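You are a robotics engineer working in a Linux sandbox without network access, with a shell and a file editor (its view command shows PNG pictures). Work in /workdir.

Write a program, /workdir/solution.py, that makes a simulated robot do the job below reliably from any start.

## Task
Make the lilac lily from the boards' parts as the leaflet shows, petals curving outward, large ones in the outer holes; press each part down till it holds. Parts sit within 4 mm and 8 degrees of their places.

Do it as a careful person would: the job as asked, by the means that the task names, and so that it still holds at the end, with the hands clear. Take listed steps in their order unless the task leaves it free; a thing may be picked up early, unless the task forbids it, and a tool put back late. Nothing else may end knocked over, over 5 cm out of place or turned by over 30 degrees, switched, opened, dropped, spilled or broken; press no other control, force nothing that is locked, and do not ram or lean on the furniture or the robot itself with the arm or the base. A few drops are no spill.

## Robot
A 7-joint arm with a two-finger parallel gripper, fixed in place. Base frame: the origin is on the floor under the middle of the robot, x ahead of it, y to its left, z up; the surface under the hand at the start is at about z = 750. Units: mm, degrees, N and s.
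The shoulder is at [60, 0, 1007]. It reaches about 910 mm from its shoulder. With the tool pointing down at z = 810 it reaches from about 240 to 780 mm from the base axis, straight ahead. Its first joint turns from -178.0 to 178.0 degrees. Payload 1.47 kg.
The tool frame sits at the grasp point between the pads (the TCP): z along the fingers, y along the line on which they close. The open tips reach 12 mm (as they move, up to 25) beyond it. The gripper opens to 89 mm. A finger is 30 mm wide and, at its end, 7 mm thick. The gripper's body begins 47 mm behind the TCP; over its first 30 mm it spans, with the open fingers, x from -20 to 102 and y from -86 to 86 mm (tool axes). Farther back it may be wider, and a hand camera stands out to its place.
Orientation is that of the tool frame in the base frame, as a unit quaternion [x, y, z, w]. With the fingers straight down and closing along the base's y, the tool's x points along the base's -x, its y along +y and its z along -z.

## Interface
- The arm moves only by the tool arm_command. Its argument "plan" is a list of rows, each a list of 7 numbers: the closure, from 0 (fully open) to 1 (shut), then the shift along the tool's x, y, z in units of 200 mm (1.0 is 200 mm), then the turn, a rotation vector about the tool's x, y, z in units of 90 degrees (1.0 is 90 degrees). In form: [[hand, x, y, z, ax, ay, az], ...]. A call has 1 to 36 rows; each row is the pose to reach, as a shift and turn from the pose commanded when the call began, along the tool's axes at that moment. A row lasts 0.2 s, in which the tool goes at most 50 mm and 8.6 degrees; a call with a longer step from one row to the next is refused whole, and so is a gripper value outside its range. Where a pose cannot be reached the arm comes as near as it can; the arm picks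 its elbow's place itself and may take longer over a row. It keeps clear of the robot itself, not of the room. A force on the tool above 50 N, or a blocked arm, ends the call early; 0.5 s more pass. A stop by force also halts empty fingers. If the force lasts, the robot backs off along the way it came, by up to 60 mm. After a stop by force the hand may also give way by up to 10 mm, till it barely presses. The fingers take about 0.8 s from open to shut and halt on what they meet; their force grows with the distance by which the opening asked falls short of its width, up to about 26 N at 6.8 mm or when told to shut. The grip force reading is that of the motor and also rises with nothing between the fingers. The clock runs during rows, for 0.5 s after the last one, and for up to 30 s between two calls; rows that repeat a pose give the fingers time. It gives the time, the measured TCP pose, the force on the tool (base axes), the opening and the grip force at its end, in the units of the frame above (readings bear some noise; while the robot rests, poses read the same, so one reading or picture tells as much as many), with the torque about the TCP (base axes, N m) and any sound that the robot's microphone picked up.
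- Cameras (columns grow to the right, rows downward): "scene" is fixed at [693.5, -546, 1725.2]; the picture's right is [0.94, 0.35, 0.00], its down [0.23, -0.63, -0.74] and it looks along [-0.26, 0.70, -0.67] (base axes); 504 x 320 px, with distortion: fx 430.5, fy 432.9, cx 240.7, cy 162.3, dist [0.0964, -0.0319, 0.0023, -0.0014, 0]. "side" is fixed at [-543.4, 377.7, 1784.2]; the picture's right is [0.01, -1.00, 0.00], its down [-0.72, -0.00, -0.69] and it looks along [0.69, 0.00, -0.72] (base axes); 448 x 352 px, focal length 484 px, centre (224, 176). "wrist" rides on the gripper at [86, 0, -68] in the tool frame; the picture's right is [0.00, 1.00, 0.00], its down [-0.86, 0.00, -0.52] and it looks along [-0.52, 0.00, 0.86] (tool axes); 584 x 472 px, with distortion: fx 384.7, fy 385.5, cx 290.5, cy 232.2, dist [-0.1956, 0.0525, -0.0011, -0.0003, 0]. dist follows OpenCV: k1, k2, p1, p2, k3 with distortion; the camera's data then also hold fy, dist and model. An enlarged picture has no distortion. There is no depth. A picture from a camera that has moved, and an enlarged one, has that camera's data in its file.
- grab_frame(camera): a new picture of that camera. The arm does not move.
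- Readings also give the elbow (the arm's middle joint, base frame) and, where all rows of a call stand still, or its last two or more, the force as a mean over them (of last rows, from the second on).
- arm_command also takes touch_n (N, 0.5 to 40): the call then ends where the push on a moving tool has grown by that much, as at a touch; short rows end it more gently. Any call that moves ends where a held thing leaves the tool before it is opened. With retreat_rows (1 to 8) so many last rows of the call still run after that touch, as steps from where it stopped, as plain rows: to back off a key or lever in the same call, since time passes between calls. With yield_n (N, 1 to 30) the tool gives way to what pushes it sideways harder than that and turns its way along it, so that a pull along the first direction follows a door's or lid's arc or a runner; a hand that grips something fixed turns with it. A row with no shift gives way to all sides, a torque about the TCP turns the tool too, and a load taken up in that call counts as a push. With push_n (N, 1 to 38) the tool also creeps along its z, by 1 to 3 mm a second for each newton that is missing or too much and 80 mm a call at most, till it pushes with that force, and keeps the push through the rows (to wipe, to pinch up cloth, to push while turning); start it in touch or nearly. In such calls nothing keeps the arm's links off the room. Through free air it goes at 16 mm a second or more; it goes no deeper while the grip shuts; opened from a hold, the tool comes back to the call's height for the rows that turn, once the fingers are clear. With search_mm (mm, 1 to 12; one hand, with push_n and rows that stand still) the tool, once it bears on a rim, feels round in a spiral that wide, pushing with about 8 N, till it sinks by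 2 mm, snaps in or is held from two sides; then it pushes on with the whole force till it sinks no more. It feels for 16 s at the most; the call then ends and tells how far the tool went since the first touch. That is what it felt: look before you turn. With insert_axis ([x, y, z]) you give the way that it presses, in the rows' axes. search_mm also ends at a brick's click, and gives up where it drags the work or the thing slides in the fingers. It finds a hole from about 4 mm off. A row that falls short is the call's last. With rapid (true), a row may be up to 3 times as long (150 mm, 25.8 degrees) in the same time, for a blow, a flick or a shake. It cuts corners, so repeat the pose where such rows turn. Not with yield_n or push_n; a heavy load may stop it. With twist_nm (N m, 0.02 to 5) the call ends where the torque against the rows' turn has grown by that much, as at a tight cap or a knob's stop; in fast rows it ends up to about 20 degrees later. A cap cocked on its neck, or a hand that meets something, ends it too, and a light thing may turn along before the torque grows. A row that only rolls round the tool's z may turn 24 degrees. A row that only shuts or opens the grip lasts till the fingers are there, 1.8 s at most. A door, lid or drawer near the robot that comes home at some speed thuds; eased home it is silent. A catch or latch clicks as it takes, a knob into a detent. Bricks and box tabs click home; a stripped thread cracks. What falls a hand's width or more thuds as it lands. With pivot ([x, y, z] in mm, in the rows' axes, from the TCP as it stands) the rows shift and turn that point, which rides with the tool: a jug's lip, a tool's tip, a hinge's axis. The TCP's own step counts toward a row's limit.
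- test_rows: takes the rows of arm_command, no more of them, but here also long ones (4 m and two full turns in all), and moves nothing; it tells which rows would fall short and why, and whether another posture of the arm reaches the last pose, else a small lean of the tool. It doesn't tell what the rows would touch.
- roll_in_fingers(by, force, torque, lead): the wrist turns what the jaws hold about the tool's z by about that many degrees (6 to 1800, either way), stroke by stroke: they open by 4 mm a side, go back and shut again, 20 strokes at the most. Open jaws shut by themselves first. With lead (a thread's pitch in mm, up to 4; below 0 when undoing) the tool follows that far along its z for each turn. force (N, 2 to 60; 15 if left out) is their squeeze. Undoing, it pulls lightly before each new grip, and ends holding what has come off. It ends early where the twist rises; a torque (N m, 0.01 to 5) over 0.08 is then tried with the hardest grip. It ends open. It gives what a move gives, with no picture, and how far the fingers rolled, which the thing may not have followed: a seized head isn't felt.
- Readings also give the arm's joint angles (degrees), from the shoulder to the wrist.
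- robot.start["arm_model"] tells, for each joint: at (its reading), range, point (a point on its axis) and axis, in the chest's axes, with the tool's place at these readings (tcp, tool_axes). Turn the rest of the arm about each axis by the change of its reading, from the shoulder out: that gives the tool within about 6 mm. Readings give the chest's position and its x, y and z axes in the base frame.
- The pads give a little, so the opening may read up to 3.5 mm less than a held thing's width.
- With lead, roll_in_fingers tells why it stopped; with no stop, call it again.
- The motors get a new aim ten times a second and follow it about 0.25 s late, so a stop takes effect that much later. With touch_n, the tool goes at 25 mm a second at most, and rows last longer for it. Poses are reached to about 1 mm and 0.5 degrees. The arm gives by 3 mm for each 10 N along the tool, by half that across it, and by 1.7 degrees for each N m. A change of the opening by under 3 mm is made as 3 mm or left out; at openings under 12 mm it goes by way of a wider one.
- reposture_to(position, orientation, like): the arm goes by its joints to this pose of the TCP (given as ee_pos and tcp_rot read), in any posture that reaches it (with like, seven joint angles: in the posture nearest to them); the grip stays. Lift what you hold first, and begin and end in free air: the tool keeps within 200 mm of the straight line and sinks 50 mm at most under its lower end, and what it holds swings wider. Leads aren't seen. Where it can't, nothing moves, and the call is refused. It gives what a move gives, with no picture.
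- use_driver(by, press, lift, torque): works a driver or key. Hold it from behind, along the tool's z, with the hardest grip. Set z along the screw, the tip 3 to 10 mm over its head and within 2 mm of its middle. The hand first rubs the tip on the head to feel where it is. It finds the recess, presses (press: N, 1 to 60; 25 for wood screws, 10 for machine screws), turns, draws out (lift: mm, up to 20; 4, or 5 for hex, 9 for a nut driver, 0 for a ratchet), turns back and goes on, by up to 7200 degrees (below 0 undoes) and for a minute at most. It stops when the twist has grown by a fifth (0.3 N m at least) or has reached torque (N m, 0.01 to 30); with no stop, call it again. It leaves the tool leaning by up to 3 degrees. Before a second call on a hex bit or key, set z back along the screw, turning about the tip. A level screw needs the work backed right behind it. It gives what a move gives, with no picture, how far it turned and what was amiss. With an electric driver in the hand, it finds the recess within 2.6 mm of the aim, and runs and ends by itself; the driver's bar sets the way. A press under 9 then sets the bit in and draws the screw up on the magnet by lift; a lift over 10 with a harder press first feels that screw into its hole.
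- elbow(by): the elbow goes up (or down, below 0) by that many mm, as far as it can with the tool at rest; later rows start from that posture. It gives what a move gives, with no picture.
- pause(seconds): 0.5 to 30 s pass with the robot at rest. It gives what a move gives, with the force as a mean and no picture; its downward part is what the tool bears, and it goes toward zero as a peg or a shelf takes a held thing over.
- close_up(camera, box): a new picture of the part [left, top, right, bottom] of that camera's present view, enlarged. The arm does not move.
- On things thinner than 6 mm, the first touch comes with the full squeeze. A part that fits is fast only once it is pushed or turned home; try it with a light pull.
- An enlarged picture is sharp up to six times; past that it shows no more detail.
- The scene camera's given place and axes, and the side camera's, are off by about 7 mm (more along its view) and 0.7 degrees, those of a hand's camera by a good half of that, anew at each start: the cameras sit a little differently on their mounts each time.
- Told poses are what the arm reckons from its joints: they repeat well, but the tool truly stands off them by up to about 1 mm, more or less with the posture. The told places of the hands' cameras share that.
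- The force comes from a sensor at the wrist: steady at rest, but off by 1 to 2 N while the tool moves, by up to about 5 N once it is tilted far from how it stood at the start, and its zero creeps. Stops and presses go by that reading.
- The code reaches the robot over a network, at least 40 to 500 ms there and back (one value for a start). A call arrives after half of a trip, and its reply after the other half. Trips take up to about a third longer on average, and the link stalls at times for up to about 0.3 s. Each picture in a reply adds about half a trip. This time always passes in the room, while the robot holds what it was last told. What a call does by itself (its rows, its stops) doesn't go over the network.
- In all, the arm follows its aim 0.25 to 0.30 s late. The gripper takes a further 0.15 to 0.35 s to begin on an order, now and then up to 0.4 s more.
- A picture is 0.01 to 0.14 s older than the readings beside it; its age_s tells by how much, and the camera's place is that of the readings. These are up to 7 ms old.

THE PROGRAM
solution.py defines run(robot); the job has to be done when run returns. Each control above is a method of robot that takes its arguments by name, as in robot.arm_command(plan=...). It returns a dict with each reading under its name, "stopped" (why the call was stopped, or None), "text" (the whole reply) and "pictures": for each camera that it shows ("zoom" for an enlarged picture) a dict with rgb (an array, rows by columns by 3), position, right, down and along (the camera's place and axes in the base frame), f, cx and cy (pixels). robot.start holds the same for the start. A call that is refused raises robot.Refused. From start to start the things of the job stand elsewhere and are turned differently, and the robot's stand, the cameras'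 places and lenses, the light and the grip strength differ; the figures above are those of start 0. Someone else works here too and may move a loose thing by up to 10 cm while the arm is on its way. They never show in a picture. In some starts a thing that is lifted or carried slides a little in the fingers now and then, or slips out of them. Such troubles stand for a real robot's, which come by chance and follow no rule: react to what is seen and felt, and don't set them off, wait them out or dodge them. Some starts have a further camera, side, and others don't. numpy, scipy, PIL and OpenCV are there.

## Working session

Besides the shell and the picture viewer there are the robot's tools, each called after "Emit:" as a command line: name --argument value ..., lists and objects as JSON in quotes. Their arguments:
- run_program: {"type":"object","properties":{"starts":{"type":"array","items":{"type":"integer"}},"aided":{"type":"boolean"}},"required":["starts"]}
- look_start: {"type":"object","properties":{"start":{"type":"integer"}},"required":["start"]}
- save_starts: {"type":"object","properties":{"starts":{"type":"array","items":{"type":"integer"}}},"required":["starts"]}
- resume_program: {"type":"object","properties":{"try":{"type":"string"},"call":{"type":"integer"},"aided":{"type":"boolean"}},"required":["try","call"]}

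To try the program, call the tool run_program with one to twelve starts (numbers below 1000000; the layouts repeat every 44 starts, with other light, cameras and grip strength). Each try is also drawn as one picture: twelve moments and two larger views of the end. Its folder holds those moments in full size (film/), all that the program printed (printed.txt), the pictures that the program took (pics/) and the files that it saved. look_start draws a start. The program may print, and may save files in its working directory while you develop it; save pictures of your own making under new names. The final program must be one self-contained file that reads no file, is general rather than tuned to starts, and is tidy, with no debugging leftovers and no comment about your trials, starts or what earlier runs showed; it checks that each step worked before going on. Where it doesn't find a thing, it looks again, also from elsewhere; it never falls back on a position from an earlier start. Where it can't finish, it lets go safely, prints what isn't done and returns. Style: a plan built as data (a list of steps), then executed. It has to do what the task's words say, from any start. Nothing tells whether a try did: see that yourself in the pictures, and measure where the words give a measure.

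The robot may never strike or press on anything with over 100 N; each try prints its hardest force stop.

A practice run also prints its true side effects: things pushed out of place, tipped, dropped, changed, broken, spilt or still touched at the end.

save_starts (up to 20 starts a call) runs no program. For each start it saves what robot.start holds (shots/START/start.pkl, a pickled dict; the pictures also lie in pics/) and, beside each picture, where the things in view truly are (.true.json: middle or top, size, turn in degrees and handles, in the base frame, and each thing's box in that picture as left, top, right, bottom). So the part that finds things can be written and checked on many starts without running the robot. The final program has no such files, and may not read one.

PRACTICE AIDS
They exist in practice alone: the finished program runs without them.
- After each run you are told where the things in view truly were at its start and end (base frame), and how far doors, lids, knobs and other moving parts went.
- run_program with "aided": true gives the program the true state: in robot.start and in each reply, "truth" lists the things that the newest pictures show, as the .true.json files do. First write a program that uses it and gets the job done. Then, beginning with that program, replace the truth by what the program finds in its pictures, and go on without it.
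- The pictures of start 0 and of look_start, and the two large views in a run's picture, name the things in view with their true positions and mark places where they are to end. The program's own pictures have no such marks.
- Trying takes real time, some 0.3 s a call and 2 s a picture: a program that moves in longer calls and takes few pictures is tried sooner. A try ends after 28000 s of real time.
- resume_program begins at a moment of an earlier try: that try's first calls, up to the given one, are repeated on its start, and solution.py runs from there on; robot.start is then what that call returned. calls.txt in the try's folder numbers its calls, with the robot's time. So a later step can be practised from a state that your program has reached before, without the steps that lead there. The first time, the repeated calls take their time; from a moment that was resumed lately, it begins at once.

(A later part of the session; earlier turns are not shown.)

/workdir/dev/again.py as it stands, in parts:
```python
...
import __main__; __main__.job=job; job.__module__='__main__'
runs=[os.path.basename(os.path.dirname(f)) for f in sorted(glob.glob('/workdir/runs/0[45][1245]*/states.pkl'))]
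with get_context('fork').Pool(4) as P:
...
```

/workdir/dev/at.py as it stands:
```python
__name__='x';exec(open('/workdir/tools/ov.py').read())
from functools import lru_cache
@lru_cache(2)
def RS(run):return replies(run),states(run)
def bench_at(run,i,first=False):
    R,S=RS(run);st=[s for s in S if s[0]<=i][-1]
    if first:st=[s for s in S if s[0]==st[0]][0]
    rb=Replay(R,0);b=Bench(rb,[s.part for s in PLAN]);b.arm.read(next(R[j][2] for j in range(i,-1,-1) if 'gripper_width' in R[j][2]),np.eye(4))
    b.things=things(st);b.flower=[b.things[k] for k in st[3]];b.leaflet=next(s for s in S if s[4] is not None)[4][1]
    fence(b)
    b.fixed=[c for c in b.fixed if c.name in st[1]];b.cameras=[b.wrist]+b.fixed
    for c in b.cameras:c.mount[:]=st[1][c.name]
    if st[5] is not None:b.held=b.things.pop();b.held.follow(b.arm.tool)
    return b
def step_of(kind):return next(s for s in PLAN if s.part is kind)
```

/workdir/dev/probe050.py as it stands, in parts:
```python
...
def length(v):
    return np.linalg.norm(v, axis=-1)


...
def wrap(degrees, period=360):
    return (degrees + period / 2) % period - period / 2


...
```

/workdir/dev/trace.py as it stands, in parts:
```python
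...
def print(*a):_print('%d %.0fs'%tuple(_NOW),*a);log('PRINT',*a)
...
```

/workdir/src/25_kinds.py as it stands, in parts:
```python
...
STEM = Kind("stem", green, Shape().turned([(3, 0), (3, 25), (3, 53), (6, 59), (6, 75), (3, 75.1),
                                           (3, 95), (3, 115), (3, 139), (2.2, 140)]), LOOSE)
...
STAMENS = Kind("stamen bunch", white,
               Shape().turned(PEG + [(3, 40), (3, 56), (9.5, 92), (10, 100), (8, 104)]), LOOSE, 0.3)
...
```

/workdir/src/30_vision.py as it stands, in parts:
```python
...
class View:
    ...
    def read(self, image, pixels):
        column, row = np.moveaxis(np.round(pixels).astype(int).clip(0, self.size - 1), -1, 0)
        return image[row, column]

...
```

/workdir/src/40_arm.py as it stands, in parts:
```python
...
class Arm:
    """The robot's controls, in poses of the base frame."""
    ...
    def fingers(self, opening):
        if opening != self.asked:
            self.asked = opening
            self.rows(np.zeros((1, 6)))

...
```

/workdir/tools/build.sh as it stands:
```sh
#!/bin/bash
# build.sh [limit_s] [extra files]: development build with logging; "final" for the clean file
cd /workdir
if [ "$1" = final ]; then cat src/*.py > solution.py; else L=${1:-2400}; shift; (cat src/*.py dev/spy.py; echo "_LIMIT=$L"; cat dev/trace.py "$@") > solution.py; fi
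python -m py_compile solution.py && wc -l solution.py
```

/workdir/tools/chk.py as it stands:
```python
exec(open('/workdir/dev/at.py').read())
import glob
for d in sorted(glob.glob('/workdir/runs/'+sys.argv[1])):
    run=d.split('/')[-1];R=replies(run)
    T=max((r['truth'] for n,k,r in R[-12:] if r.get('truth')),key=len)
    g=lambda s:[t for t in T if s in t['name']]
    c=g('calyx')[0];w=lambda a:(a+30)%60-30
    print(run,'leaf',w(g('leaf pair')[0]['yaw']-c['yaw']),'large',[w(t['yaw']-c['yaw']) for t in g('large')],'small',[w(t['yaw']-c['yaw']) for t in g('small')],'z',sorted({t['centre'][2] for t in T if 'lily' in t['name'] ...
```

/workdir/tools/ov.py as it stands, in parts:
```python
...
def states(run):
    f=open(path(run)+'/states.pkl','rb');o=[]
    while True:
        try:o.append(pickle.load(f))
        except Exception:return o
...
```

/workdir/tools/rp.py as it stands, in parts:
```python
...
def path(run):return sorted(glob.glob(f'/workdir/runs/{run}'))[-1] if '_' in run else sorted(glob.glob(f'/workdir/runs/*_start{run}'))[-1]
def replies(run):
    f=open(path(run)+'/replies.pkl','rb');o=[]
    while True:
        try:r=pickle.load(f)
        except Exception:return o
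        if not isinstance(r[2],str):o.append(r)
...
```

Emit:
run_program --starts '[795446,5001,6107,6212,6317,6422]' --aided true

```text
start 795446: the program ran to its end; ended at 1047 s after 735 calls; force stops 0; side effects: none; picture: runs/052_start795446/film.png
truly, at the start (base frame, mm): iron stem holder middle [484.0, 394.0, 775.0], turned -148.0 degrees; green leaf pair middle [487.0, 141.0, 762.0], turned -24.0 degrees; large lily petal middle [195.0, 636.0, 757.0], turned 111.0 degrees; large lily petal middle [106.0, 452.0, 761.0], turned -166.0 degrees; large lily petal middle [358.0, 498.0, 757.0], turned 85.0 degrees; small lily petal middle [242.0, 535.0, 760.0], turned -156.0 degrees; small lily petal middle [320.0, 359.0, 753.0], turned 4.0 degrees; small lily petal middle [185.0, 438.0, 767.0], turned 123.0 degrees; taped lily stem middle [580.0, 294.0, 828.0], turned -31.0 degrees; green lily calyx middle [684.0, 205.0, 777.0], turned 64.0 degrees; white lily stamen bunch middle [676.0, 150.0, 811.0], turned -31.0 degrees; petal board middle [208.0, 477.0, 763.0], turned -45.0 degrees
truly, at the end (base frame, mm): iron stem holder middle [484.0, 394.0, 775.0], turned -148.0 degrees; green leaf pair middle [484.0, 394.0, 857.0], turned -28.0 degrees; large lily petal middle [507.0, 437.0, 955.0], turned -28.0 degrees; large lily petal middle [509.0, 352.0, 955.0], turned -150.0 degrees; large lily petal middle [436.0, 393.0, 955.0], turned 91.0 degrees; small lily petal middle [471.0, 417.0, 961.0], turned 29.0 degrees; small lily petal middle [512.0, 395.0, 961.0], turned -88.0 degrees; small lily petal middle [471.0, 370.0, 961.0], turned 151.0 degrees; taped lily stem middle [484.0, 394.0, 840.0], turned -30.0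 degrees; green lily calyx middle [484.0, 394.0, 915.0], turned 92.0 degrees; white lily stamen bunch middle [484.0, 394.0, 970.0], turned -36.0 degrees; lily leaflet middle [564.0, 614.0, 926.0], turned -43.0 degrees; petal board middle [210.0, 479.0, 763.0], turned -45.0 degrees
truly, parts that move: glue gun trigger turns from 0 (shut) to 22 (open) degrees: -0 at the start, -0 to -0 on the way, -0 at the end
328 488s small petal: the arm was stopped on its way
352 519s small petal: it is not in the fingers
375 549s small petal: it is not in the fingers
399 586s small petal: it has turned in the fingers
443 656s small petal: it was not where it had been seen
732 1047s The lily is complete.

start 5001: the program ran to its end; ended at 1020 s after 734 calls; force stops 0; side effects: none; picture: runs/052_start5001/film.png
truly, at the start (base frame, mm): iron stem holder middle [428.0, 377.0, 775.0], turned -39.0 degrees; green leaf pair middle [624.0, 149.0, 762.0], turned 104.0 degrees; large lily petal middle [21.0, 445.0, 755.0], turned 4.0 degrees; large lily petal middle [197.0, 455.0, 796.0], turned -50.0 degrees; large lily petal middle [300.0, 365.0, 757.0], turned -29.0 degrees; small lily petal middle [194.0, 525.0, 757.0], turned 133.0 degrees; small lily petal middle [131.0, 572.0, 753.0], turned -83.0 degrees; small lily petal middle [69.0, 385.0, 757.0], turned 12.0 degrees; taped lily stem middle [438.0, 208.0, 828.0], turned -41.0 degrees; green lily calyx middle [544.0, 272.0, 769.0], turned 109.0 degrees; white lily stamen bunch middle [508.0, 50.0, 811.0], turned -41.0 degrees; stem board middle [481.0, 126.0, 768.0], turned -41.0 degrees
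truly, at the end (base frame, mm): iron stem holder middle [428.0, 377.0, 775.0], turned -39.0 degrees; green leaf pair middle [428.0, 378.0, 857.0], turned 88.0 degrees; large lily petal middle [454.0, 418.0, 955.0], turned -33.0 degrees; large lily petal middle [451.0, 334.0, 955.0], turned -152.0 degrees; large lily petal middle [379.0, 380.0, 955.0], turned 87.0 degrees; small lily petal middle [455.0, 376.0, 961.0], turned -94.0 degrees; small lily petal middle [413.0, 354.0, 961.0], turned 147.0 degrees; small lily petal middle [415.0, 401.0, 961.0], turned 30.0 degrees; taped lily stem middle [428.0, 377.0, 840.0], turned -37.0 degrees; green lily calyx middle [428.0, 377.0, 915.0], turned 88.0 degrees; white lily stamen bunch middle [428.0, 377.0, 970.0], turned -33.0 degrees; lily leaflet middle [529.0, 587.0, 926.0], turned -46.0 degrees; petal board middle [158.0, 416.0, 763.0], turned -48.0 degrees
truly, parts that move: glue gun trigger turns from 0 (shut) to 22 (open) degrees: -0 at the start, -0 to -0 on the way, -0 at the end
104 159s leaf pair: it is not in the fingers
388 550s small petal: it was not where it had been seen
614 867s small petal: it was not where it had been seen
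728 1020s The lily is complete.

start 6107: the program ran to its end; ended at 714 s after 575 calls; force stops 0; side effects: none; picture: runs/052_start6107/film.png
truly, at the start (base frame, mm): iron stem holder middle [554.0, 250.0, 775.0], turned 167.0 degrees; green leaf pair middle [741.0, 128.0, 770.0], turned 44.0 degrees; large lily petal middle [295.0, 458.0, 796.0], turned -45.0 degrees; large lily petal middle [348.0, 405.0, 796.0], turned -45.0 degrees; large lily petal middle [407.0, 269.0, 781.0], turned -56.0 degrees; small lily petal middle [291.0, 265.0, 753.0], turned -118.0 degrees; small lily petal middle [274.0, 521.0, 754.0], turned -40.0 degrees; small lily petal middle [219.0, 324.0, 757.0], turned 0.0 degrees; taped lily stem middle [674.0, 146.0, 828.0], turned -37.0 degrees; green lily calyx middle [555.0, 64.0, 769.0], turned -39.0 degrees; white lily stamen bunch middle [754.0, -7.0, 811.0], turned -37.0 degrees; petal board middle [315.0, 371.0, 763.0], turned -45.0 degrees
truly, at the end (base frame, mm): iron stem holder middle [554.0, 251.0, 775.0], turned 167.0 degrees; green leaf pair middle [554.0, 251.0, 857.0], turned 48.0 degrees; large lily petal middle [589.0, 217.0, 955.0], turned -134.0 degrees; large lily petal middle [566.0, 298.0, 955.0], turned -14.0 degrees; large lily petal middle [507.0, 237.0, 955.0], turned 107.0 degrees; small lily petal middle [547.0, 224.0, 961.0], turned 165.0 degrees; small lily petal middle [580.0, 258.0, 961.0], turned -75.0 degrees; small lily petal middle [534.0, 270.0, 961.0], turned 45.0 degrees; taped lily stem middle [554.0, 251.0, 840.0], turned -42.0 degrees; green lily calyx middle [554.0, 251.0, 915.0], turned -14.0 degrees; white lily stamen bunch middle [554.0, 251.0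, 970.0], turned 3.0 degrees; stem board middle [721.0, 66.0, 768.0], turned -37.0 degrees
177 229s large petal: it was not where it had been seen
575 714s The lily is complete.

start 6212: the program ran to its end; ended at 1465 s after 1177 calls; force stops 0; side effects: none; picture: runs/052_start6212/film.png
truly, at the start (base frame, mm): iron stem holder middle [434.0, 435.0, 775.0], turned -47.0 degrees; green leaf pair middle [549.0, 123.0, 770.0], turned -146.0 degrees; large lily petal middle [47.0, 480.0, 756.0], turned -23.0 degrees; large lily petal middle [201.0, 603.0, 760.0], turned 135.0 degrees; large lily petal middle [260.0, 493.0, 796.0], turned -46.0 degrees; small lily petal middle [315.0, 475.0, 757.0], turned 140.0 degrees; small lily petal middle [237.0, 607.0, 768.0], turned 86.0 degrees; small lily petal middle [129.0, 418.0, 753.0], turned -110.0 degrees; taped lily stem middle [536.0, 252.0, 828.0], turned -33.0 degrees; green lily calyx middle [405.0, 262.0, 769.0], turned 86.0 degrees; white lily stamen bunch middle [626.0, 104.0, 811.0], turned -33.0 degrees; stem board middle [590.0, 177.0, 768.0], turned -33.0 degrees
truly, at the end (base frame, mm): iron stem holder middle [434.0, 435.0, 775.0], turned -47.0 degrees; green leaf pair middle [434.0, 435.0, 857.0], turned -148.0 degrees; large lily petal middle [385.0, 434.0, 955.0], turned 91.0 degrees; large lily petal middle [457.0, 478.0, 955.0], turned -28.0 degrees; large lily petal middle [458.0, 392.0, 955.0], turned -151.0 degrees; small lily petal middle [461.0, 435.0, 961.0], turned -89.0 degrees; small lily petal middle [421.0, 411.0, 961.0], turned 151.0 degrees; small lily petal middle [419.0, 458.0, 961.0], turned 33.0 degrees; taped lily stem middle [434.0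, 435.0, 840.0], turned -32.0 degrees; green lily calyx middle [434.0, 435.0, 915.0], turned 91.0 degrees; white lily stamen bunch middle [434.0, 435.0, 970.0], turned -43.0 degrees; lily leaflet middle [521.0, 645.0, 926.0], turned -43.0 degrees; petal board middle [180.0, 505.0, 763.0], turned -45.0 degrees
truly, parts that move: glue gun trigger turns from 0 (shut) to 22 (open) degrees: -0 at the start, -0 to -0 on the way, -0 at the end; glue gun switch turns from -12 (shut) to 12 (open) degrees: 12 at the start, 12 to 12 on the way, 12 at the end
353 432s large petal: it is not in the fingers
379 469s large petal: it is not in the fingers
403 503s large petal: it is not in the fingers
435 551s large petal: it is not in the fingers
588 736s small petal: it did not find the hole
729 900s small petal: it did not find the hole
774 965s small petal: it was not where it had been seen
803 1007s small petal: it is not in the fingers
968 1211s small petal: it did not find the hole
1016 1277s small petal: it has turned in the fingers
1023 1282s small petal: it has turned in the fingers
1135 1418s stamen bunch: it was not where it had been seen
1177 1465s The lily is complete.

start 6317: the program ran to its end; ended at 1069 s after 782 calls; force stops 0; side effects: none; picture: runs/052_start6317/film.png
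truly, at the start (base frame, mm): iron stem holder middle [474.0, -27.0, 775.0], turned 117.0 degrees; green leaf pair middle [509.0, -288.0, 770.0], turned -95.0 degrees; large lily petal middle [431.0, 273.0, 765.0], turned 14.0 degrees; large lily petal middle [309.0, 271.0, 757.0], turned -172.0 degrees; large lily petal middle [491.0, 191.0, 759.0], turned -110.0 degrees; small lily petal middle [457.0, 369.0, 753.0], turned 51.0 degrees; small lily petal middle [310.0, 357.0, 753.0], turned -36.0 degrees; small lily petal middle [325.0, 63.0, 753.0], turned -171.0 degrees; taped lily stem middle [481.0, -182.0, 828.0], turned -89.0 degrees; green lily calyx middle [337.0, -310.0, 769.0], turned 92.0 degrees; white lily stamen bunch middle [410.0, -339.0, 811.0], turned -89.0 degrees; lily leaflet middle [725.0, 112.0, 926.0], turned -91.0 degrees; stem board middle [449.0, -269.0, 768.0], turned -89.0 degrees; petal board middle [396.0, 246.0, 763.0], turned -85.0 degrees
truly, at the end (base frame, mm): iron stem holder middle [474.0, -27.0, 775.0], turned 117.0 degrees; green leaf pair middle [475.0, -27.0, 857.0], turned -101.0 degrees; large lily petal middle [509.0, 7.0, 955.0], turned -45.0 degrees; large lily petal middle [487.0, -74.0, 955.0], turned -164.0 degrees; large lily petal middle [427.0, -14.0, 955.0], turned 75.0 degrees; small lily petal middle [467.0, -1.0, 961.0], turned 16.0 degrees; small lily petal middle [501.0, -34.0, 961.0], turned -104.0 degrees; small lily petal middle [455.0, -46.0, 961.0], turned 135.0 degrees; taped lily stem middle [474.0, -27.0, 840.0], turned -82.0 degrees; green lily calyx middle [474.0, -27.0, 915.0], turned 74.0 degrees; white lily stamen bunch middle [474.0, -27.0, 970.0], turned -39.0 degrees; stem board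 middle [449.0, -269.0, 768.0], turned -89.0 degrees; lily leaflet middle [725.0, 112.0, 926.0], turned -91.0 degrees
truly, parts that move: glue gun trigger turns from 0 (shut) to 22 (open) degrees: -0 at the start, -0 to -0 on the way, -0 at the end; glue gun switch turns from -12 (shut) to 12 (open) degrees: 12 at the start, 12 to 12 on the way, 12 at the end
276 393s large petal: it did not find the hole
782 1069s The lily is complete.

start 6422: the program ran to its end; ended at 1108 s after 657 calls; force stops 0; side effects: none; picture: runs/052_start6422/film.png
truly, at the start (base frame, mm): iron stem holder middle [479.0, 186.0, 775.0], turned 99.0 degrees; green leaf pair middle [721.0, 45.0, 770.0], turned -117.0 degrees; large lily petal middle [141.0, 407.0, 757.0], turned 130.0 degrees; large lily petal middle [293.0, 433.0, 760.0], turned -165.0 degrees; large lily petal middle [335.0, 288.0, 765.0], turned 69.0 degrees; small lily petal middle [191.0, 310.0, 760.0], turned -63.0 degrees; small lily petal middle [228.0, 521.0, 755.0], turned 28.0 degrees; small lily petal middle [297.0, 207.0, 753.0], turned -126.0 degrees; taped lily stem middle [583.0, 72.0, 828.0], turned -27.0 degrees; green lily calyx middle [555.0, 20.0, 777.0], turned 163.0 degrees; white lily stamen bunch middle [689.0, -65.0, 811.0], turned -27.0 degrees; petal board middle [279.0, 336.0, 763.0], turned -45.0 degrees; lily leaflet middle [602.0, 426.0, 926.0], turned -49.0 degrees
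truly, at the end (base frame, mm): iron stem holder middle [479.0, 187.0, 775.0], turned 99.0 degrees; green leaf pair middle [479.0, 187.0, 857.0], turned -117.0 degrees; large lily petal middle [436.0, 209.0, 955.0], turned 62.0 degrees; large lily petal middle [481.0, 138.0, 955.0], turned -177.0 degrees; large lily petal middle [520.0, 213.0, 955.0], turned -57.0 degrees; small lily petal middle [503.0, 174.0, 961.0], turned -117.0 degrees; small lily petal middle [456.0, 172.0, 961.0], turned 123.0 degrees; small lily petal middle [478.0, 214.0, 961.0], turned 1.0 degrees; taped lily stem middle [479.0, 187.0, 840.0], turned -21.0 degrees; green lily calyx middle [479.0, 187.0, 915.0], turned -177.0 degrees; white lily stamen bunch middle [479.0, 187.0, 970.0], turned -16.0 degrees; lily leaflet middle [602.0, 428.0, 926.0], turned -50.0 degrees; petal board middle [279.0, 334.0, 763.0], turned -44.0 degrees
657 1108s The lily is complete.
```

```bash
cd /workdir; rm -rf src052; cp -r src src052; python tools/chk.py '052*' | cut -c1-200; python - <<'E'
exec(open('/workdir/dev/at.py').read())
import os
for run in [os.path.basename(os.path.dirname(f)) for f in sorted(glob.glob('/workdir/runs/0[45][1245]*/states.pkl'))]:
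    R=replies(run);last={}
    for i,(n,k,r) in enumerate(R):
        if isinstance(r,str):continue
        for t in r.get('truth') or []:
            if any(w in t['name'] for w in ('lily petal','leaf pair','lily stem','calyx','stamen bunch','board')):continue
            v=np.r_[t['centre'],t['yaw']]
            o=last.get(t['name'])
            if o is not None and 1.5<abs(o[1]-v).max() and length((o[1]-v)[:3])<25:print(run,t['name'],o[0],'->',i,o[1],v)
            if o is None or length((o[1]-v)[:3])<25: last[t['name']]=(i,v)
E
```

```text
052_start5001 leaf 0.0 large [-1.0, 0.0, -1.0] small [-2.0, -1.0, 2.0] z [840.0, 857.0, 915.0, 926.0, 955.0, 961.0, 970.0] tilt 0 stamen -1.0
052_start6107 leaf 2.0 large [0.0, 0.0, 1.0] small [-1.0, -1.0, -1.0] z [840.0, 857.0, 915.0, 926.0, 955.0, 961.0, 970.0] tilt 0 stamen 17.0
052_start6212 leaf 1.0 large [0.0, 1.0, -2.0] small [0.0, 0.0, 2.0] z [840.0, 857.0, 915.0, 926.0, 955.0, 961.0, 970.0] tilt 0 stamen -14.0
052_start6317 leaf 5.0 large [1.0, 2.0, 1.0] small [2.0, 2.0, 1.0] z [840.0, 857.0, 915.0, 926.0, 955.0, 961.0, 970.0] tilt 0 stamen 7.0
052_start6422 leaf 0.0 large [-1.0, 0.0, 0.0] small [0.0, 0.0, -2.0] z [840.0, 857.0, 915.0, 926.0, 955.0, 961.0, 970.0] tilt 0 stamen -19.0
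052_start795446 leaf 0.0 large [0.0, -2.0, -1.0] small [-3.0, 0.0, -1.0] z [840.0, 857.0, 915.0, 926.0, 955.0, 961.0, 970.0] tilt 0 stamen -8.0Traceback (most recent call last):
  File "<stdin>", line 9, in <module>
KeyError: 'yaw'
```

```bash
cd /workdir; cat > dev/brush.py <<'E'
exec(open('/workdir/dev/at.py').read())
import os
for run in [os.path.basename(os.path.dirname(f)) for f in sorted(glob.glob('/workdir/runs/%s/states.pkl'%sys.argv[1]))]:
    R=replies(run);last={}
    for i,(n,k,r) in enumerate(R):
        if isinstance(r,str):continue
        for t in r.get('truth') or []:
            if 'centre' not in t or any(w in t['name'] for w in ('lily petal','leaf pair','lily stem','calyx','stamen bunch','board')):continue
            v=np.r_[t['centre'],t.get('yaw',0)]
            o=last.get(t['name'])
            if o is not None and 1.5<abs(wrap(o[1]-v)).max() and length((o[1]-v)[:3])<25:print(run,t['name'],o[0],'->',i,o[1],v)
            if o is None or length((o[1]-v)[:3])<25: last[t['name']]=(i,v)
E
python dev/brush.py '0[45][1245]*' | head -30
```

```text
041_start100 lilac pipe cleaner 100 -> 100 [831. 600. 778.   0.] [829. 602. 768.   0.]
041_start100 lilac pipe cleaner 100 -> 101 [829. 602. 768.   0.] [831. 600. 778.   0.]
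041_start100 lilac pipe cleaner 101 -> 101 [831. 600. 778.   0.] [829. 602. 768.   0.]
041_start100 lilac pipe cleaner 101 -> 102 [829. 602. 768.   0.] [831. 600. 778.   0.]
041_start100 lilac pipe cleaner 102 -> 102 [831. 600. 778.   0.] [829. 602. 768.   0.]
041_start100 lilac pipe cleaner 102 -> 103 [829. 602. 768.   0.] [831. 600. 778.   0.]
041_start100 lilac pipe cleaner 103 -> 103 [831. 600. 778.   0.] [829. 602. 768.   0.]
041_start100 lilac pipe cleaner 103 -> 104 [829. 602. 768.   0.] [831. 600. 778.   0.]
041_start100 lilac pipe cleaner 104 -> 104 [831. 600. 778.   0.] [823. 609. 763.   0.]
041_start100 lilac pipe cleaner 104 -> 105 [823. 609. 763.   0.] [831. 600. 778.   0.]
041_start100 lilac pipe cleaner 115 -> 115 [831. 600. 778.   0.] [829. 602. 768.   0.]
041_start100 lilac pipe cleaner 115 -> 116 [829. 602. 768.   0.] [831. 600. 778.   0.]
041_start100 lilac pipe cleaner 116 -> 116 [831. 600. 778.   0.] [829. 602. 768.   0.]
041_start100 lilac pipe cleaner 116 -> 146 [829. 602. 768.   0.] [831. 600. 778.   0.]
041_start100 lilac pipe cleaner 146 -> 146 [831. 600. 778.   0.] [829. 602. 768.   0.]
041_start100 lilac pipe cleaner 146 -> 146 [829. 602. 768.   0.] [830. 607. 774.   0.]
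041_start100 lilac pipe cleaner 146 -> 147 [830. 607. 774.   0.] [831. 600. 778.   0.]
041_start100 lilac pipe cleaner 147 -> 147 [831. 600. 778.   0.] [829. 602. 768.   0.]
041_start100 lilac pipe cleaner 147 -> 147 [829. 602. 768.   0.] [830. 607. 774.   0.]
041_start100 lilac pipe cleaner 147 -> 148 [830. 607. 774.   0.] [831. 600. 778.   0.]
041_start100 lilac pipe cleaner 148 -> 148 [831. 600. 778.   0.] [829. 602. 768.   0.]
041_start100 lilac pipe cleaner 148 -> 148 [829. 602. 768.   0.] [830. 607. 774.   0.]
041_start100 lilac pipe cleaner 148 -> 149 [830. 607. 774.   0.] [831. 600. 778.   0.]
041_start100 lilac pipe cleaner 149 -> 149 [831. 600. 778.   0.] [829. 602. 768.   0.]
041_start100 lilac pipe cleaner 149 -> 149 [829. 602. 768.   0.] [830. 607. 774.   0.]
041_start100 lilac pipe cleaner 149 -> 166 [830. 607. 774.   0.] [831. 600. 778.   0.]
041_start100 lilac pipe cleaner 166 -> 166 [831. 600. 778.   0.] [829. 602. 768.   0.]
041_start100 lilac pipe cleaner 166 -> 167 [829. 602. 768.   0.] [831. 600. 778.   0.]
041_start100 lilac pipe cleaner 171 -> 171 [831. 600. 778.   0.] [829. 602. 768.   0.]
041_start100 lilac pipe cleaner 171 -> 172 [829. 602. 768.   0.] [831. 600. 778.   0.]Traceback (most recent call last):
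  File "/workdir/dev/brush.py", line 11, in <module>
    if o is not None and 1.5<abs(wrap(o[1]-v)).max() and length((o[1]-v)[:3])<25:print(run,t['name'],o[0],'->',i,o[1],v)
                                                                                 ~~~~~^^^^^^^^^^^^^^^^^^^^^^^^^^^^^^^^^^
BrokenPipeError: [Errno 32] Broken pipe
```

```bash
cd /workdir; python dev/brush.py '0[45][1245]*' | grep -E "leaflet|holder|lamp" | head -30
```

```text
052_start6422 lily leaflet 232 -> 233 [602. 426. 926. -49.] [602. 428. 926. -50.]
```

```bash
cd /workdir; python tools/lg.py 052_start6422 222 240 v | grep -v recognise | cut -c1-180; python tools/ov.py 3 1 052_start6422:228-236
```

```text
222 r4 [440.6 207.5 1034.5] F [0.4 0.1 0.1] w 42.00 0.10
223 r1 [440.5 207.5 1034.1] F [0.2 0.3 0.1] w 88.30 0.00
225 fit misfit 0.83 [-0.5 0.4 0.3 0 -0.5 -0.6] large@[463.7 194.9 916.7] err[-0.9 0.9 -0.1] tilt 1/0 yaw 62/62
225 fit misfit 0.82 [-0.4 0.3 0.4 0.1 -0.4 -0.8] large@[463.6 194.9 916.7] err[-0.8 0.8 0] tilt 0/0 yaw 62/62
225 < misfit 0.09 large@[463.8 194.8 916.3] err[-0.5 0.4 -0.3] tilt 0/0 yaw 63/62
225 < add_fast True [0 0 0 0 0 0] up [0 0 100]
225 < carry_out ======== large None cpu 5.5
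225 < choose_pick large@[434 434 753] err[-1 0 1.1] tilt 72/72 yaw 76/75 cost 61/0 up [92 -22 30] hold [13 24 61] z [-81 -39 -41] w 13 open 37 tilt 31
226 . swing [67.4 -5.2 1.7 104.5 -30.9 73.2 79.9] dq 38 dt 5.3 off 3
227 . swing [68.6 12.1 -4 128.8 -49.9 37.7 108.2] dq 35 dt 2 off 1
229 fit approach 0.93 [0.2 0 -0.3 0.3 0.5 0.4] large@[434.8 434.7 753] err[-0.9 0.1 0.9] tilt 72/72 yaw 75/75
230 r1 [336.5 417.7 842.7] F [0.3 -0.1 0.5] w 36.80 0.10
231 r2 [355.7 416.8 813.2] F [0.1 0.1 0.7] w 36.80 0.10
232 r9 {touch_n: 5} [373.4 416 783] F [0.1 0 0.3] w 36.80 0.10
233 r1 [373.2 416 783.5] F [0.2 -0.6 2.1] w 8.40 27.50
234 r3 [373.2 416.1 783.4] F [0.5 -0.4 2.1] w 5.60 26.50
235 r3 [373 415.7 794.4] F [0.4 0 0.4] w 5.20 26.50
236 r5 [373.7 414.8 842.4] F [0.3 0 0.4] w 5.20 26.60
238 in_hand 0.84 sc 0.48 large@[433.6 437 835.3] err[-0.1 -0.2 0.6] tilt 94/95 yaw -175/-169
238 < check_hold [-3.1 0 -2.4 0.7 9.7 0.4]
239 < find_again holder@[478.6 187.1 749.1] err[-0.4 0.2 -0.9] tilt 0/0 yaw -6/99
240 . swing [63.5 -1 -0.6 117.2 -34.2 55.3 83.5] dq 20 dt 4.2 off 1
```

View /workdir/view/m.png

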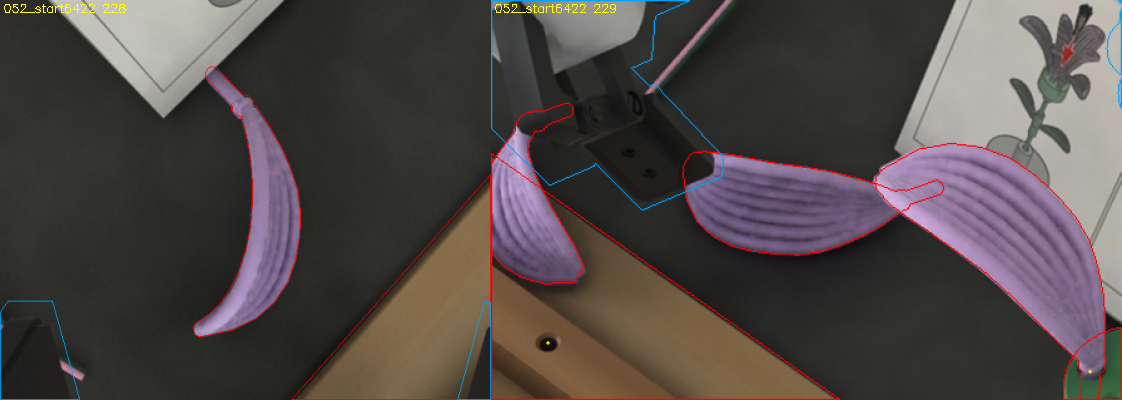

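```bash
cd /workdir; cat > dev/dropper.py <<'E'
_TODROP=[STEM,STAMENS]
_sw=Arm.swing
def _sw2(s,q,splits=2):
    r=_sw(s,q,splits);h=_B[0].held if _B else None
    if h is not None and any(h.kind is k for k in _TODROP):
        _TODROP[:]=[k for k in _TODROP if k is not h.kind];a=s.asked;print('TEST DROP',h.kind.name);s.fingers(50);s.fingers(a)
    return r
Arm.swing=_sw2
E
tools/build.sh 3000 dev/dropper.py
```

```text
2277 solution.py
```

Emit:
run_program --starts '[7020,7031,7041,7052]' --aided true

```text
start 7020: the program ran to its end; ended at 1628 s after 1123 calls; force stops 0; side effects: none; picture: runs/053_start7020/film.png
truly, at the start (base frame, mm): iron stem holder middle [511.0, 370.0, 775.0], turned -87.0 degrees; green leaf pair middle [649.0, 221.0, 762.0], turned -34.0 degrees; large lily petal middle [185.0, 545.0, 796.0], turned -44.0 degrees; large lily petal middle [239.0, 493.0, 796.0], turned -44.0 degrees; large lily petal middle [425.0, 484.0, 757.0], turned 118.0 degrees; small lily petal middle [87.0, 501.0, 753.0], turned 147.0 degrees; small lily petal middle [277.0, 412.0, 802.0], turned -27.0 degrees; small lily petal middle [193.0, 335.0, 770.0], turned 82.0 degrees; taped lily stem middle [560.0, 237.0, 828.0], turned -45.0 degrees; green lily calyx middle [757.0, 113.0, 769.0], turned -151.0 degrees; white lily stamen bunch middle [619.0, 74.0, 811.0], turned -45.0 degrees; petal board middle [206.0, 458.0, 763.0], turned -44.0 degrees; green floral tape roll middle [152.0, 781.0, 756.0], turned -45.0 degrees
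truly, at the end (base frame, mm): iron stem holder middle [511.0, 370.0, 775.0], turned -87.0 degrees; green leaf pair middle [511.0, 370.0, 857.0], turned -43.0 degrees; large lily petal middle [527.0, 324.0, 955.0], turned -160.0 degrees; large lily petal middle [463.0, 380.0, 955.0], turned 79.0 degrees; large lily petal middle [545.0, 405.0, 955.0], turned -45.0 degrees; small lily petal middle [504.0, 396.0, 961.0], turned 15.0 degrees; small lily petal middle [492.0, 350.0, 961.0], turned 137.0 degrees; small lily petal middle [538.0, 364.0, 961.0], turned -103.0 degrees; taped lily stem middle [511.0, 370.0, 840.0], turned -36.0 degrees; green lily calyx middle [511.0, 370.0, 915.0], turned -163.0 degrees; white lily stamen bunch middle [511.0, 370.0, 970.0], turned -62.0 degrees; petal board middle [206.0, 455.0, 763.0], turned -43.0 degrees; lily leaflet middle [569.0, 638.0, 926.0], turned -44.0 degrees
truly, parts that move: glue gun trigger turns from 0 (shut) to 22 (open) degrees: -0 at the start, -0 to -0 on the way, -0 at the end
49 84s TEST DROP stem
66 106s stem: it is not in the fingers
358 513s small petal: it was not where it had been seen
445 644s small petal: it did not snap in
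505 720s small petal: it is not in the fingers
891 1275s small petal: it could not be lined up
898 1284s small petal: it has turned in the fingers
1026 1463s TEST DROP stamen bunch
1051 1500s stamen bunch: it is not in the fingers
1123 1628s The lily is complete.

start 7031: the program ran to its end; ended at 1207 s after 932 calls; force stops 0; side effects: none; picture: runs/053_start7031/film.png
truly, at the start (base frame, mm): iron stem holder middle [554.0, 250.0, 775.0], turned 167.0 degrees; green leaf pair middle [741.0, 128.0, 770.0], turned 44.0 degrees; large lily petal middle [295.0, 458.0, 796.0], turned -45.0 degrees; large lily petal middle [348.0, 405.0, 796.0], turned -45.0 degrees; large lily petal middle [407.0, 269.0, 781.0], turned -56.0 degrees; small lily petal middle [291.0, 265.0, 753.0], turned -118.0 degrees; small lily petal middle [274.0, 521.0, 754.0], turned -40.0 degrees; small lily petal middle [219.0, 324.0, 757.0], turned 0.0 degrees; taped lily stem middle [674.0, 146.0, 828.0], turned -37.0 degrees; green lily calyx middle [555.0, 64.0, 769.0], turned -39.0 degrees; white lily stamen bunch middle [754.0, -7.0, 811.0], turned -37.0 degrees; petal board middle [315.0, 371.0, 763.0], turned -45.0 degrees
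truly, at the end (base frame, mm): iron stem holder middle [554.0, 251.0, 775.0], turned 167.0 degrees; green leaf pair middle [553.0, 250.0, 857.0], turned 47.0 degrees; large lily petal middle [589.0, 216.0, 955.0], turned -135.0 degrees; large lily petal middle [564.0, 298.0, 955.0], turned -12.0 degrees; large lily petal middle [507.0, 237.0, 955.0], turned 106.0 degrees; small lily petal middle [548.0, 224.0, 961.0], turned 167.0 degrees; small lily petal middle [580.0, 258.0, 961.0], turned -75.0 degrees; small lily petal middle [534.0, 269.0, 961.0], turned 47.0 degrees; taped lily stem middle [554.0, 251.0, 840.0], turned -7.0 degrees; green lily calyx middle [554.0, 251.0, 915.0], turned -13.0 degrees; white lily stamen bunch middle [554.0, 251.0, 970.0], turned 151.0 degrees; stem board middle [722.0, 67.0, 768.0], turned -37.0 degrees
truly, parts that move: glue gun trigger turns from 0 (shut) to 22 (open) degrees: -0 at the start, -0 to -0 on the way, -0 at the end
88 135s TEST DROP stem
105 155s stem: it is not in the fingers
237 313s large petal: it was not where it had been seen
723 914s TEST DROP stamen bunch
746 942s stamen bunch: it is not in the fingers
859 1120s stamen bunch: it did not find the hole
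866 1126s stamen bunch: it has turned in the fingers
932 1207s The lily is complete.

start 7041: the program ran to its end; ended at 1249 s after 975 calls; force stops 0; side effects: none; picture: runs/053_start7041/film.png
truly, at the start (base frame, mm): iron stem holder middle [588.0, 317.0, 775.0], turned -131.0 degrees; green leaf pair middle [524.0, 173.0, 762.0], turned -123.0 degrees; large lily petal middle [258.0, 564.0, 762.0], turned -160.0 degrees; large lily petal middle [378.0, 464.0, 757.0], turned 71.0 degrees; large lily petal middle [413.0, 434.0, 757.0], turned -141.0 degrees; small lily petal middle [155.0, 477.0, 753.0], turned 149.0 degrees; small lily petal middle [289.0, 281.0, 753.0], turned -112.0 degrees; small lily petal middle [200.0, 352.0, 753.0], turned 48.0 degrees; taped lily stem middle [660.0, 177.0, 828.0], turned -53.0 degrees; green lily calyx middle [568.0, 1.0, 769.0], turned -118.0 degrees; white lily stamen bunch middle [695.0, 8.0, 811.0], turned -53.0 degrees; petal board middle [279.0, 407.0, 763.0], turned -45.0 degrees; lily leaflet middle [632.0, 562.0, 926.0], turned -42.0 degrees; green floral tape roll middle [222.0, 711.0, 756.0], turned -45.0 degrees
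truly, at the end (base frame, mm): iron stem holder middle [588.0, 317.0, 775.0], turned -131.0 degrees; green leaf pair middle [588.0, 317.0, 857.0], turned -104.0 degrees; large lily petal middle [554.0, 282.0, 955.0], turned 136.0 degrees; large lily petal middle [576.0, 364.0, 955.0], turned 13.0 degrees; large lily petal middle [635.0, 305.0, 955.0], turned -103.0 degrees; small lily petal middle [607.0, 336.0, 961.0], turned -44.0 degrees; small lily petal middle [562.0, 324.0, 961.0], turned 75.0 degrees; small lily petal middle [595.0, 290.0, 961.0], turned -165.0 degrees; taped lily stem middle [588.0, 317.0, 840.0], turned -43.0 degrees; green lily calyx middle [588.0, 317.0, 915.0], turned -104.0 degrees; white lily stamen bunch middle [570.0, 305.0, 979.0], turned -48.0 degrees; stem board middle [685.0, 87.0, 768.0], turned -53.0 degrees
truly, parts that move: glue gun switch turns from -12 (shut) to 12 (open) degrees: 12 at the start, 12 to 12 on the way, 12 at the end; glue gun trigger turns from 0 (shut) to 22 (open) degrees: -0 at the start, -0 to -0 on the way, -0 at the end
50 74s TEST DROP stem
68 94s stem: it is not in the fingers
332 422s large petal: it did not find the hole
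419 521s large petal: it has turned in the fingers
592 725s small petal: it is not in the fingers
688 839s small petal: the fingers met something
883 1069s TEST DROP stamen bunch
906 1100s stamen bunch: it is not in the fingers
974 1234s no stamen bunch could be gripped
975 1249s Not done: stamen bunch

start 7052: the program ran to its end; ended at 1746 s after 1371 calls; force stops 0; side effects: none; picture: runs/053_start7052/film.png
truly, at the start (base frame, mm): iron stem holder middle [469.0, 422.0, 775.0], turned -50.0 degrees; green leaf pair middle [794.0, 195.0, 762.0], turned -82.0 degrees; large lily petal middle [164.0, 526.0, 754.0], turned 60.0 degrees; large lily petal middle [259.0, 693.0, 757.0], turned 100.0 degrees; large lily petal middle [304.0, 648.0, 760.0], turned -157.0 degrees; small lily petal middle [305.0, 536.0, 767.0], turned -78.0 degrees; small lily petal middle [211.0, 498.0, 753.0], turned -137.0 degrees; small lily petal middle [305.0, 416.0, 757.0], turned 135.0 degrees; taped lily stem middle [553.0, 282.0, 828.0], turned -21.0 degrees; green lily calyx middle [719.0, 39.0, 769.0], turned -169.0 degrees; white lily stamen bunch middle [673.0, 157.0, 811.0], turned -21.0 degrees; stem board middle [622.0, 220.0, 768.0], turned -21.0 degrees
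truly, at the end (base frame, mm): iron stem holder middle [469.0, 422.0, 775.0], turned -50.0 degrees; green leaf pair middle [469.0, 422.0, 857.0], turned -118.0 degrees; large lily petal middle [510.0, 449.0, 955.0], turned -56.0 degrees; large lily petal middle [426.0, 443.0, 955.0], turned 64.0 degrees; large lily petal middle [472.0, 373.0, 955.0], turned -177.0 degrees; small lily petal middle [447.0, 406.0, 961.0], turned 126.0 degrees; small lily petal middle [494.0, 410.0, 961.0], turned -115.0 degrees; small lily petal middle [468.0, 449.0, 961.0], turned 4.0 degrees; taped lily stem middle [469.0, 422.0, 840.0], turned 2.0 degrees; green lily calyx middle [469.0, 422.0, 915.0], turned -56.0 degrees; white lily stamen bunch middle [469.0, 422.0, 970.0], turned 113.0 degrees; stem board middle [621.0, 213.0, 768.0], turned -20.0 degrees
truly, parts that move: glue gun switch turns from -12 (shut) to 12 (open) degrees: 12 at the start, 12 to 12 on the way, 12 at the end; glue gun trigger turns from 0 (shut) to 22 (open) degrees: -0 at the start, -0 to -0 on the way, -0 at the end
76 122s TEST DROP stem
94 141s stem: it is not in the fingers
218 282s calyx: the arm was stopped on its way
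237 306s calyx: it is not in the fingers
322 425s calyx: it is not in the fingers
350 467s calyx: it is not in the fingers
451 608s large petal: it was not where it had been seen
481 642s large petal: it did not find the hole
501 673s large petal: it did not find the hole
523 710s large petal: it did not find the hole
634 827s large petal: it was not where it had been seen
1185 1456s TEST DROP stamen bunch
1211 1488s stamen bunch: it is not in the fingers
1371 1746s The lily is complete.
```

```bash
cd /workdir && cat tools/build.sh && diff -r src src052 && echo same; tools/build.sh final; wc solution.py; awk 'length>110' solution.py | wc -l; python dev/smoke.py 200 2>&1 | tail -5
```

```text
#!/bin/bash
# build.sh [limit_s] [extra files]: development build with logging; "final" for the clean file
cd /workdir
if [ "$1" = final ]; then cat src/*.py > solution.py; else L=${1:-2400}; shift; (cat src/*.py dev/spy.py; echo "_LIMIT=$L"; cat dev/trace.py "$@") > solution.py; fi
python -m py_compile solution.py && wc -l solution.py
same
2179 solution.py
  2179  12651 105153 solution.py
0
the boards, the holder and the leaflet were not all found
Not done: stem, leaf pair, calyx, large petal, large petal, large petal, small petal, small petal, small petal, stamen bunch
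0 {'swing': 16, 'pic': 14}
```

```bash
cd /workdir && python tools/lg.py 053_start7041 880 990 | grep -v recognise | cut -c1-220 | tail -120
```

```text
880 in_hand 0.71 sc 0.99 stamen bunch err[-0.7 0.6 0.2] tilt 1/2 yaw -50/-54
882 < find_again holder err[-0.3 0.5 -0.7] tilt 0/0 yaw 1/-131
883 PRINT TEST DROP stamen bunch
886 > line_up calyx [0 0 20] final=True up [0 0 100] yaw 165
889 in_hand 0.05 sc 0.48 stamen bunch err[17.2 42.4 76.8] tilt 47/34 yaw -49/-48
891 r4 [588.2 316.9 1120.9] F [0.2 0.7 -0.3] w 24.20 0.00 SHORT
891 > look_again (array([588.3, 317.2, 770]), 300)
906 < find_again holder err[-0.3 0.5 -0.7] tilt 0/0 yaw 1/-131 cpu 7.9
906 fit find_parts 0.00 [0 0 0 0 0 0] stamen bunch err[126 -297.3 -169.6] tilt 0/34 yaw -53/-48
906 PRINT stamen bunch: it is not in the fingers
906 > look_again (array([588.3, 317.2, 770]), 330)
919 < find_again holder err[-0.3 0.5 -0.7] tilt 0/0 yaw 1/-131
919 fit find_parts 0.00 [0 0 0 0 0 -0] stamen bunch err[126 -297.3 -169.6] tilt 0/34 yaw -53/-48
919 > look_again (array([684.1, 91.1, 770]), 330)
929 < find_again stem board err[0.6 0.6 -0.7] tilt 0/0 yaw -53/-53
929 fit find_parts 0.00 [0 0 0 0 0 -0] stamen bunch err[126 -297.3 -169.6] tilt 0/34 yaw -53/-48
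929 > look_again (array([587.7, 317.5, 770]), 330)
942 < find_again holder err[-0.3 0.5 -0.7] tilt 0/0 yaw 1/-131
942 fit find_parts 0.02 [0.9 0.4 0.1 -0.4 1 -0.1] stamen bunch err[126.6 -297 -169.6] tilt 1/34 yaw -53/-48
942 > look_again (array([682.9, 273.6, 770]), 330)
953 < find_again holder err[-0.3 0.5 -0.7] tilt 0/0 yaw 1/-131 cpu 7.3
953 fit find_parts 0.01 [-1.9 -0.5 1.1 -0.3 1.4 1.2] stamen bunch err[123.7 -297.8 -168.5] tilt 2/34 yaw -52/-48
953 > look_again (array([507.4, 140.9, 770]), 330)
964 fit find_parts 0.02 [1.6 -1.7 5.2 4.7 3.8 -5.6] stamen bunch err[126.9 -297.9 -164.4] tilt 6/34 yaw -59/-48
964 > look_again (array([863.8, 34.3, 770]), 330)
974 fit find_parts 0.00 [0 0 0 0 0 -0] stamen bunch err[126 -297.3 -169.6] tilt 0/34 yaw -53/-48
974 PRINT no stamen bunch could be gripped
975 PRINT Not done: stamen bunch
```

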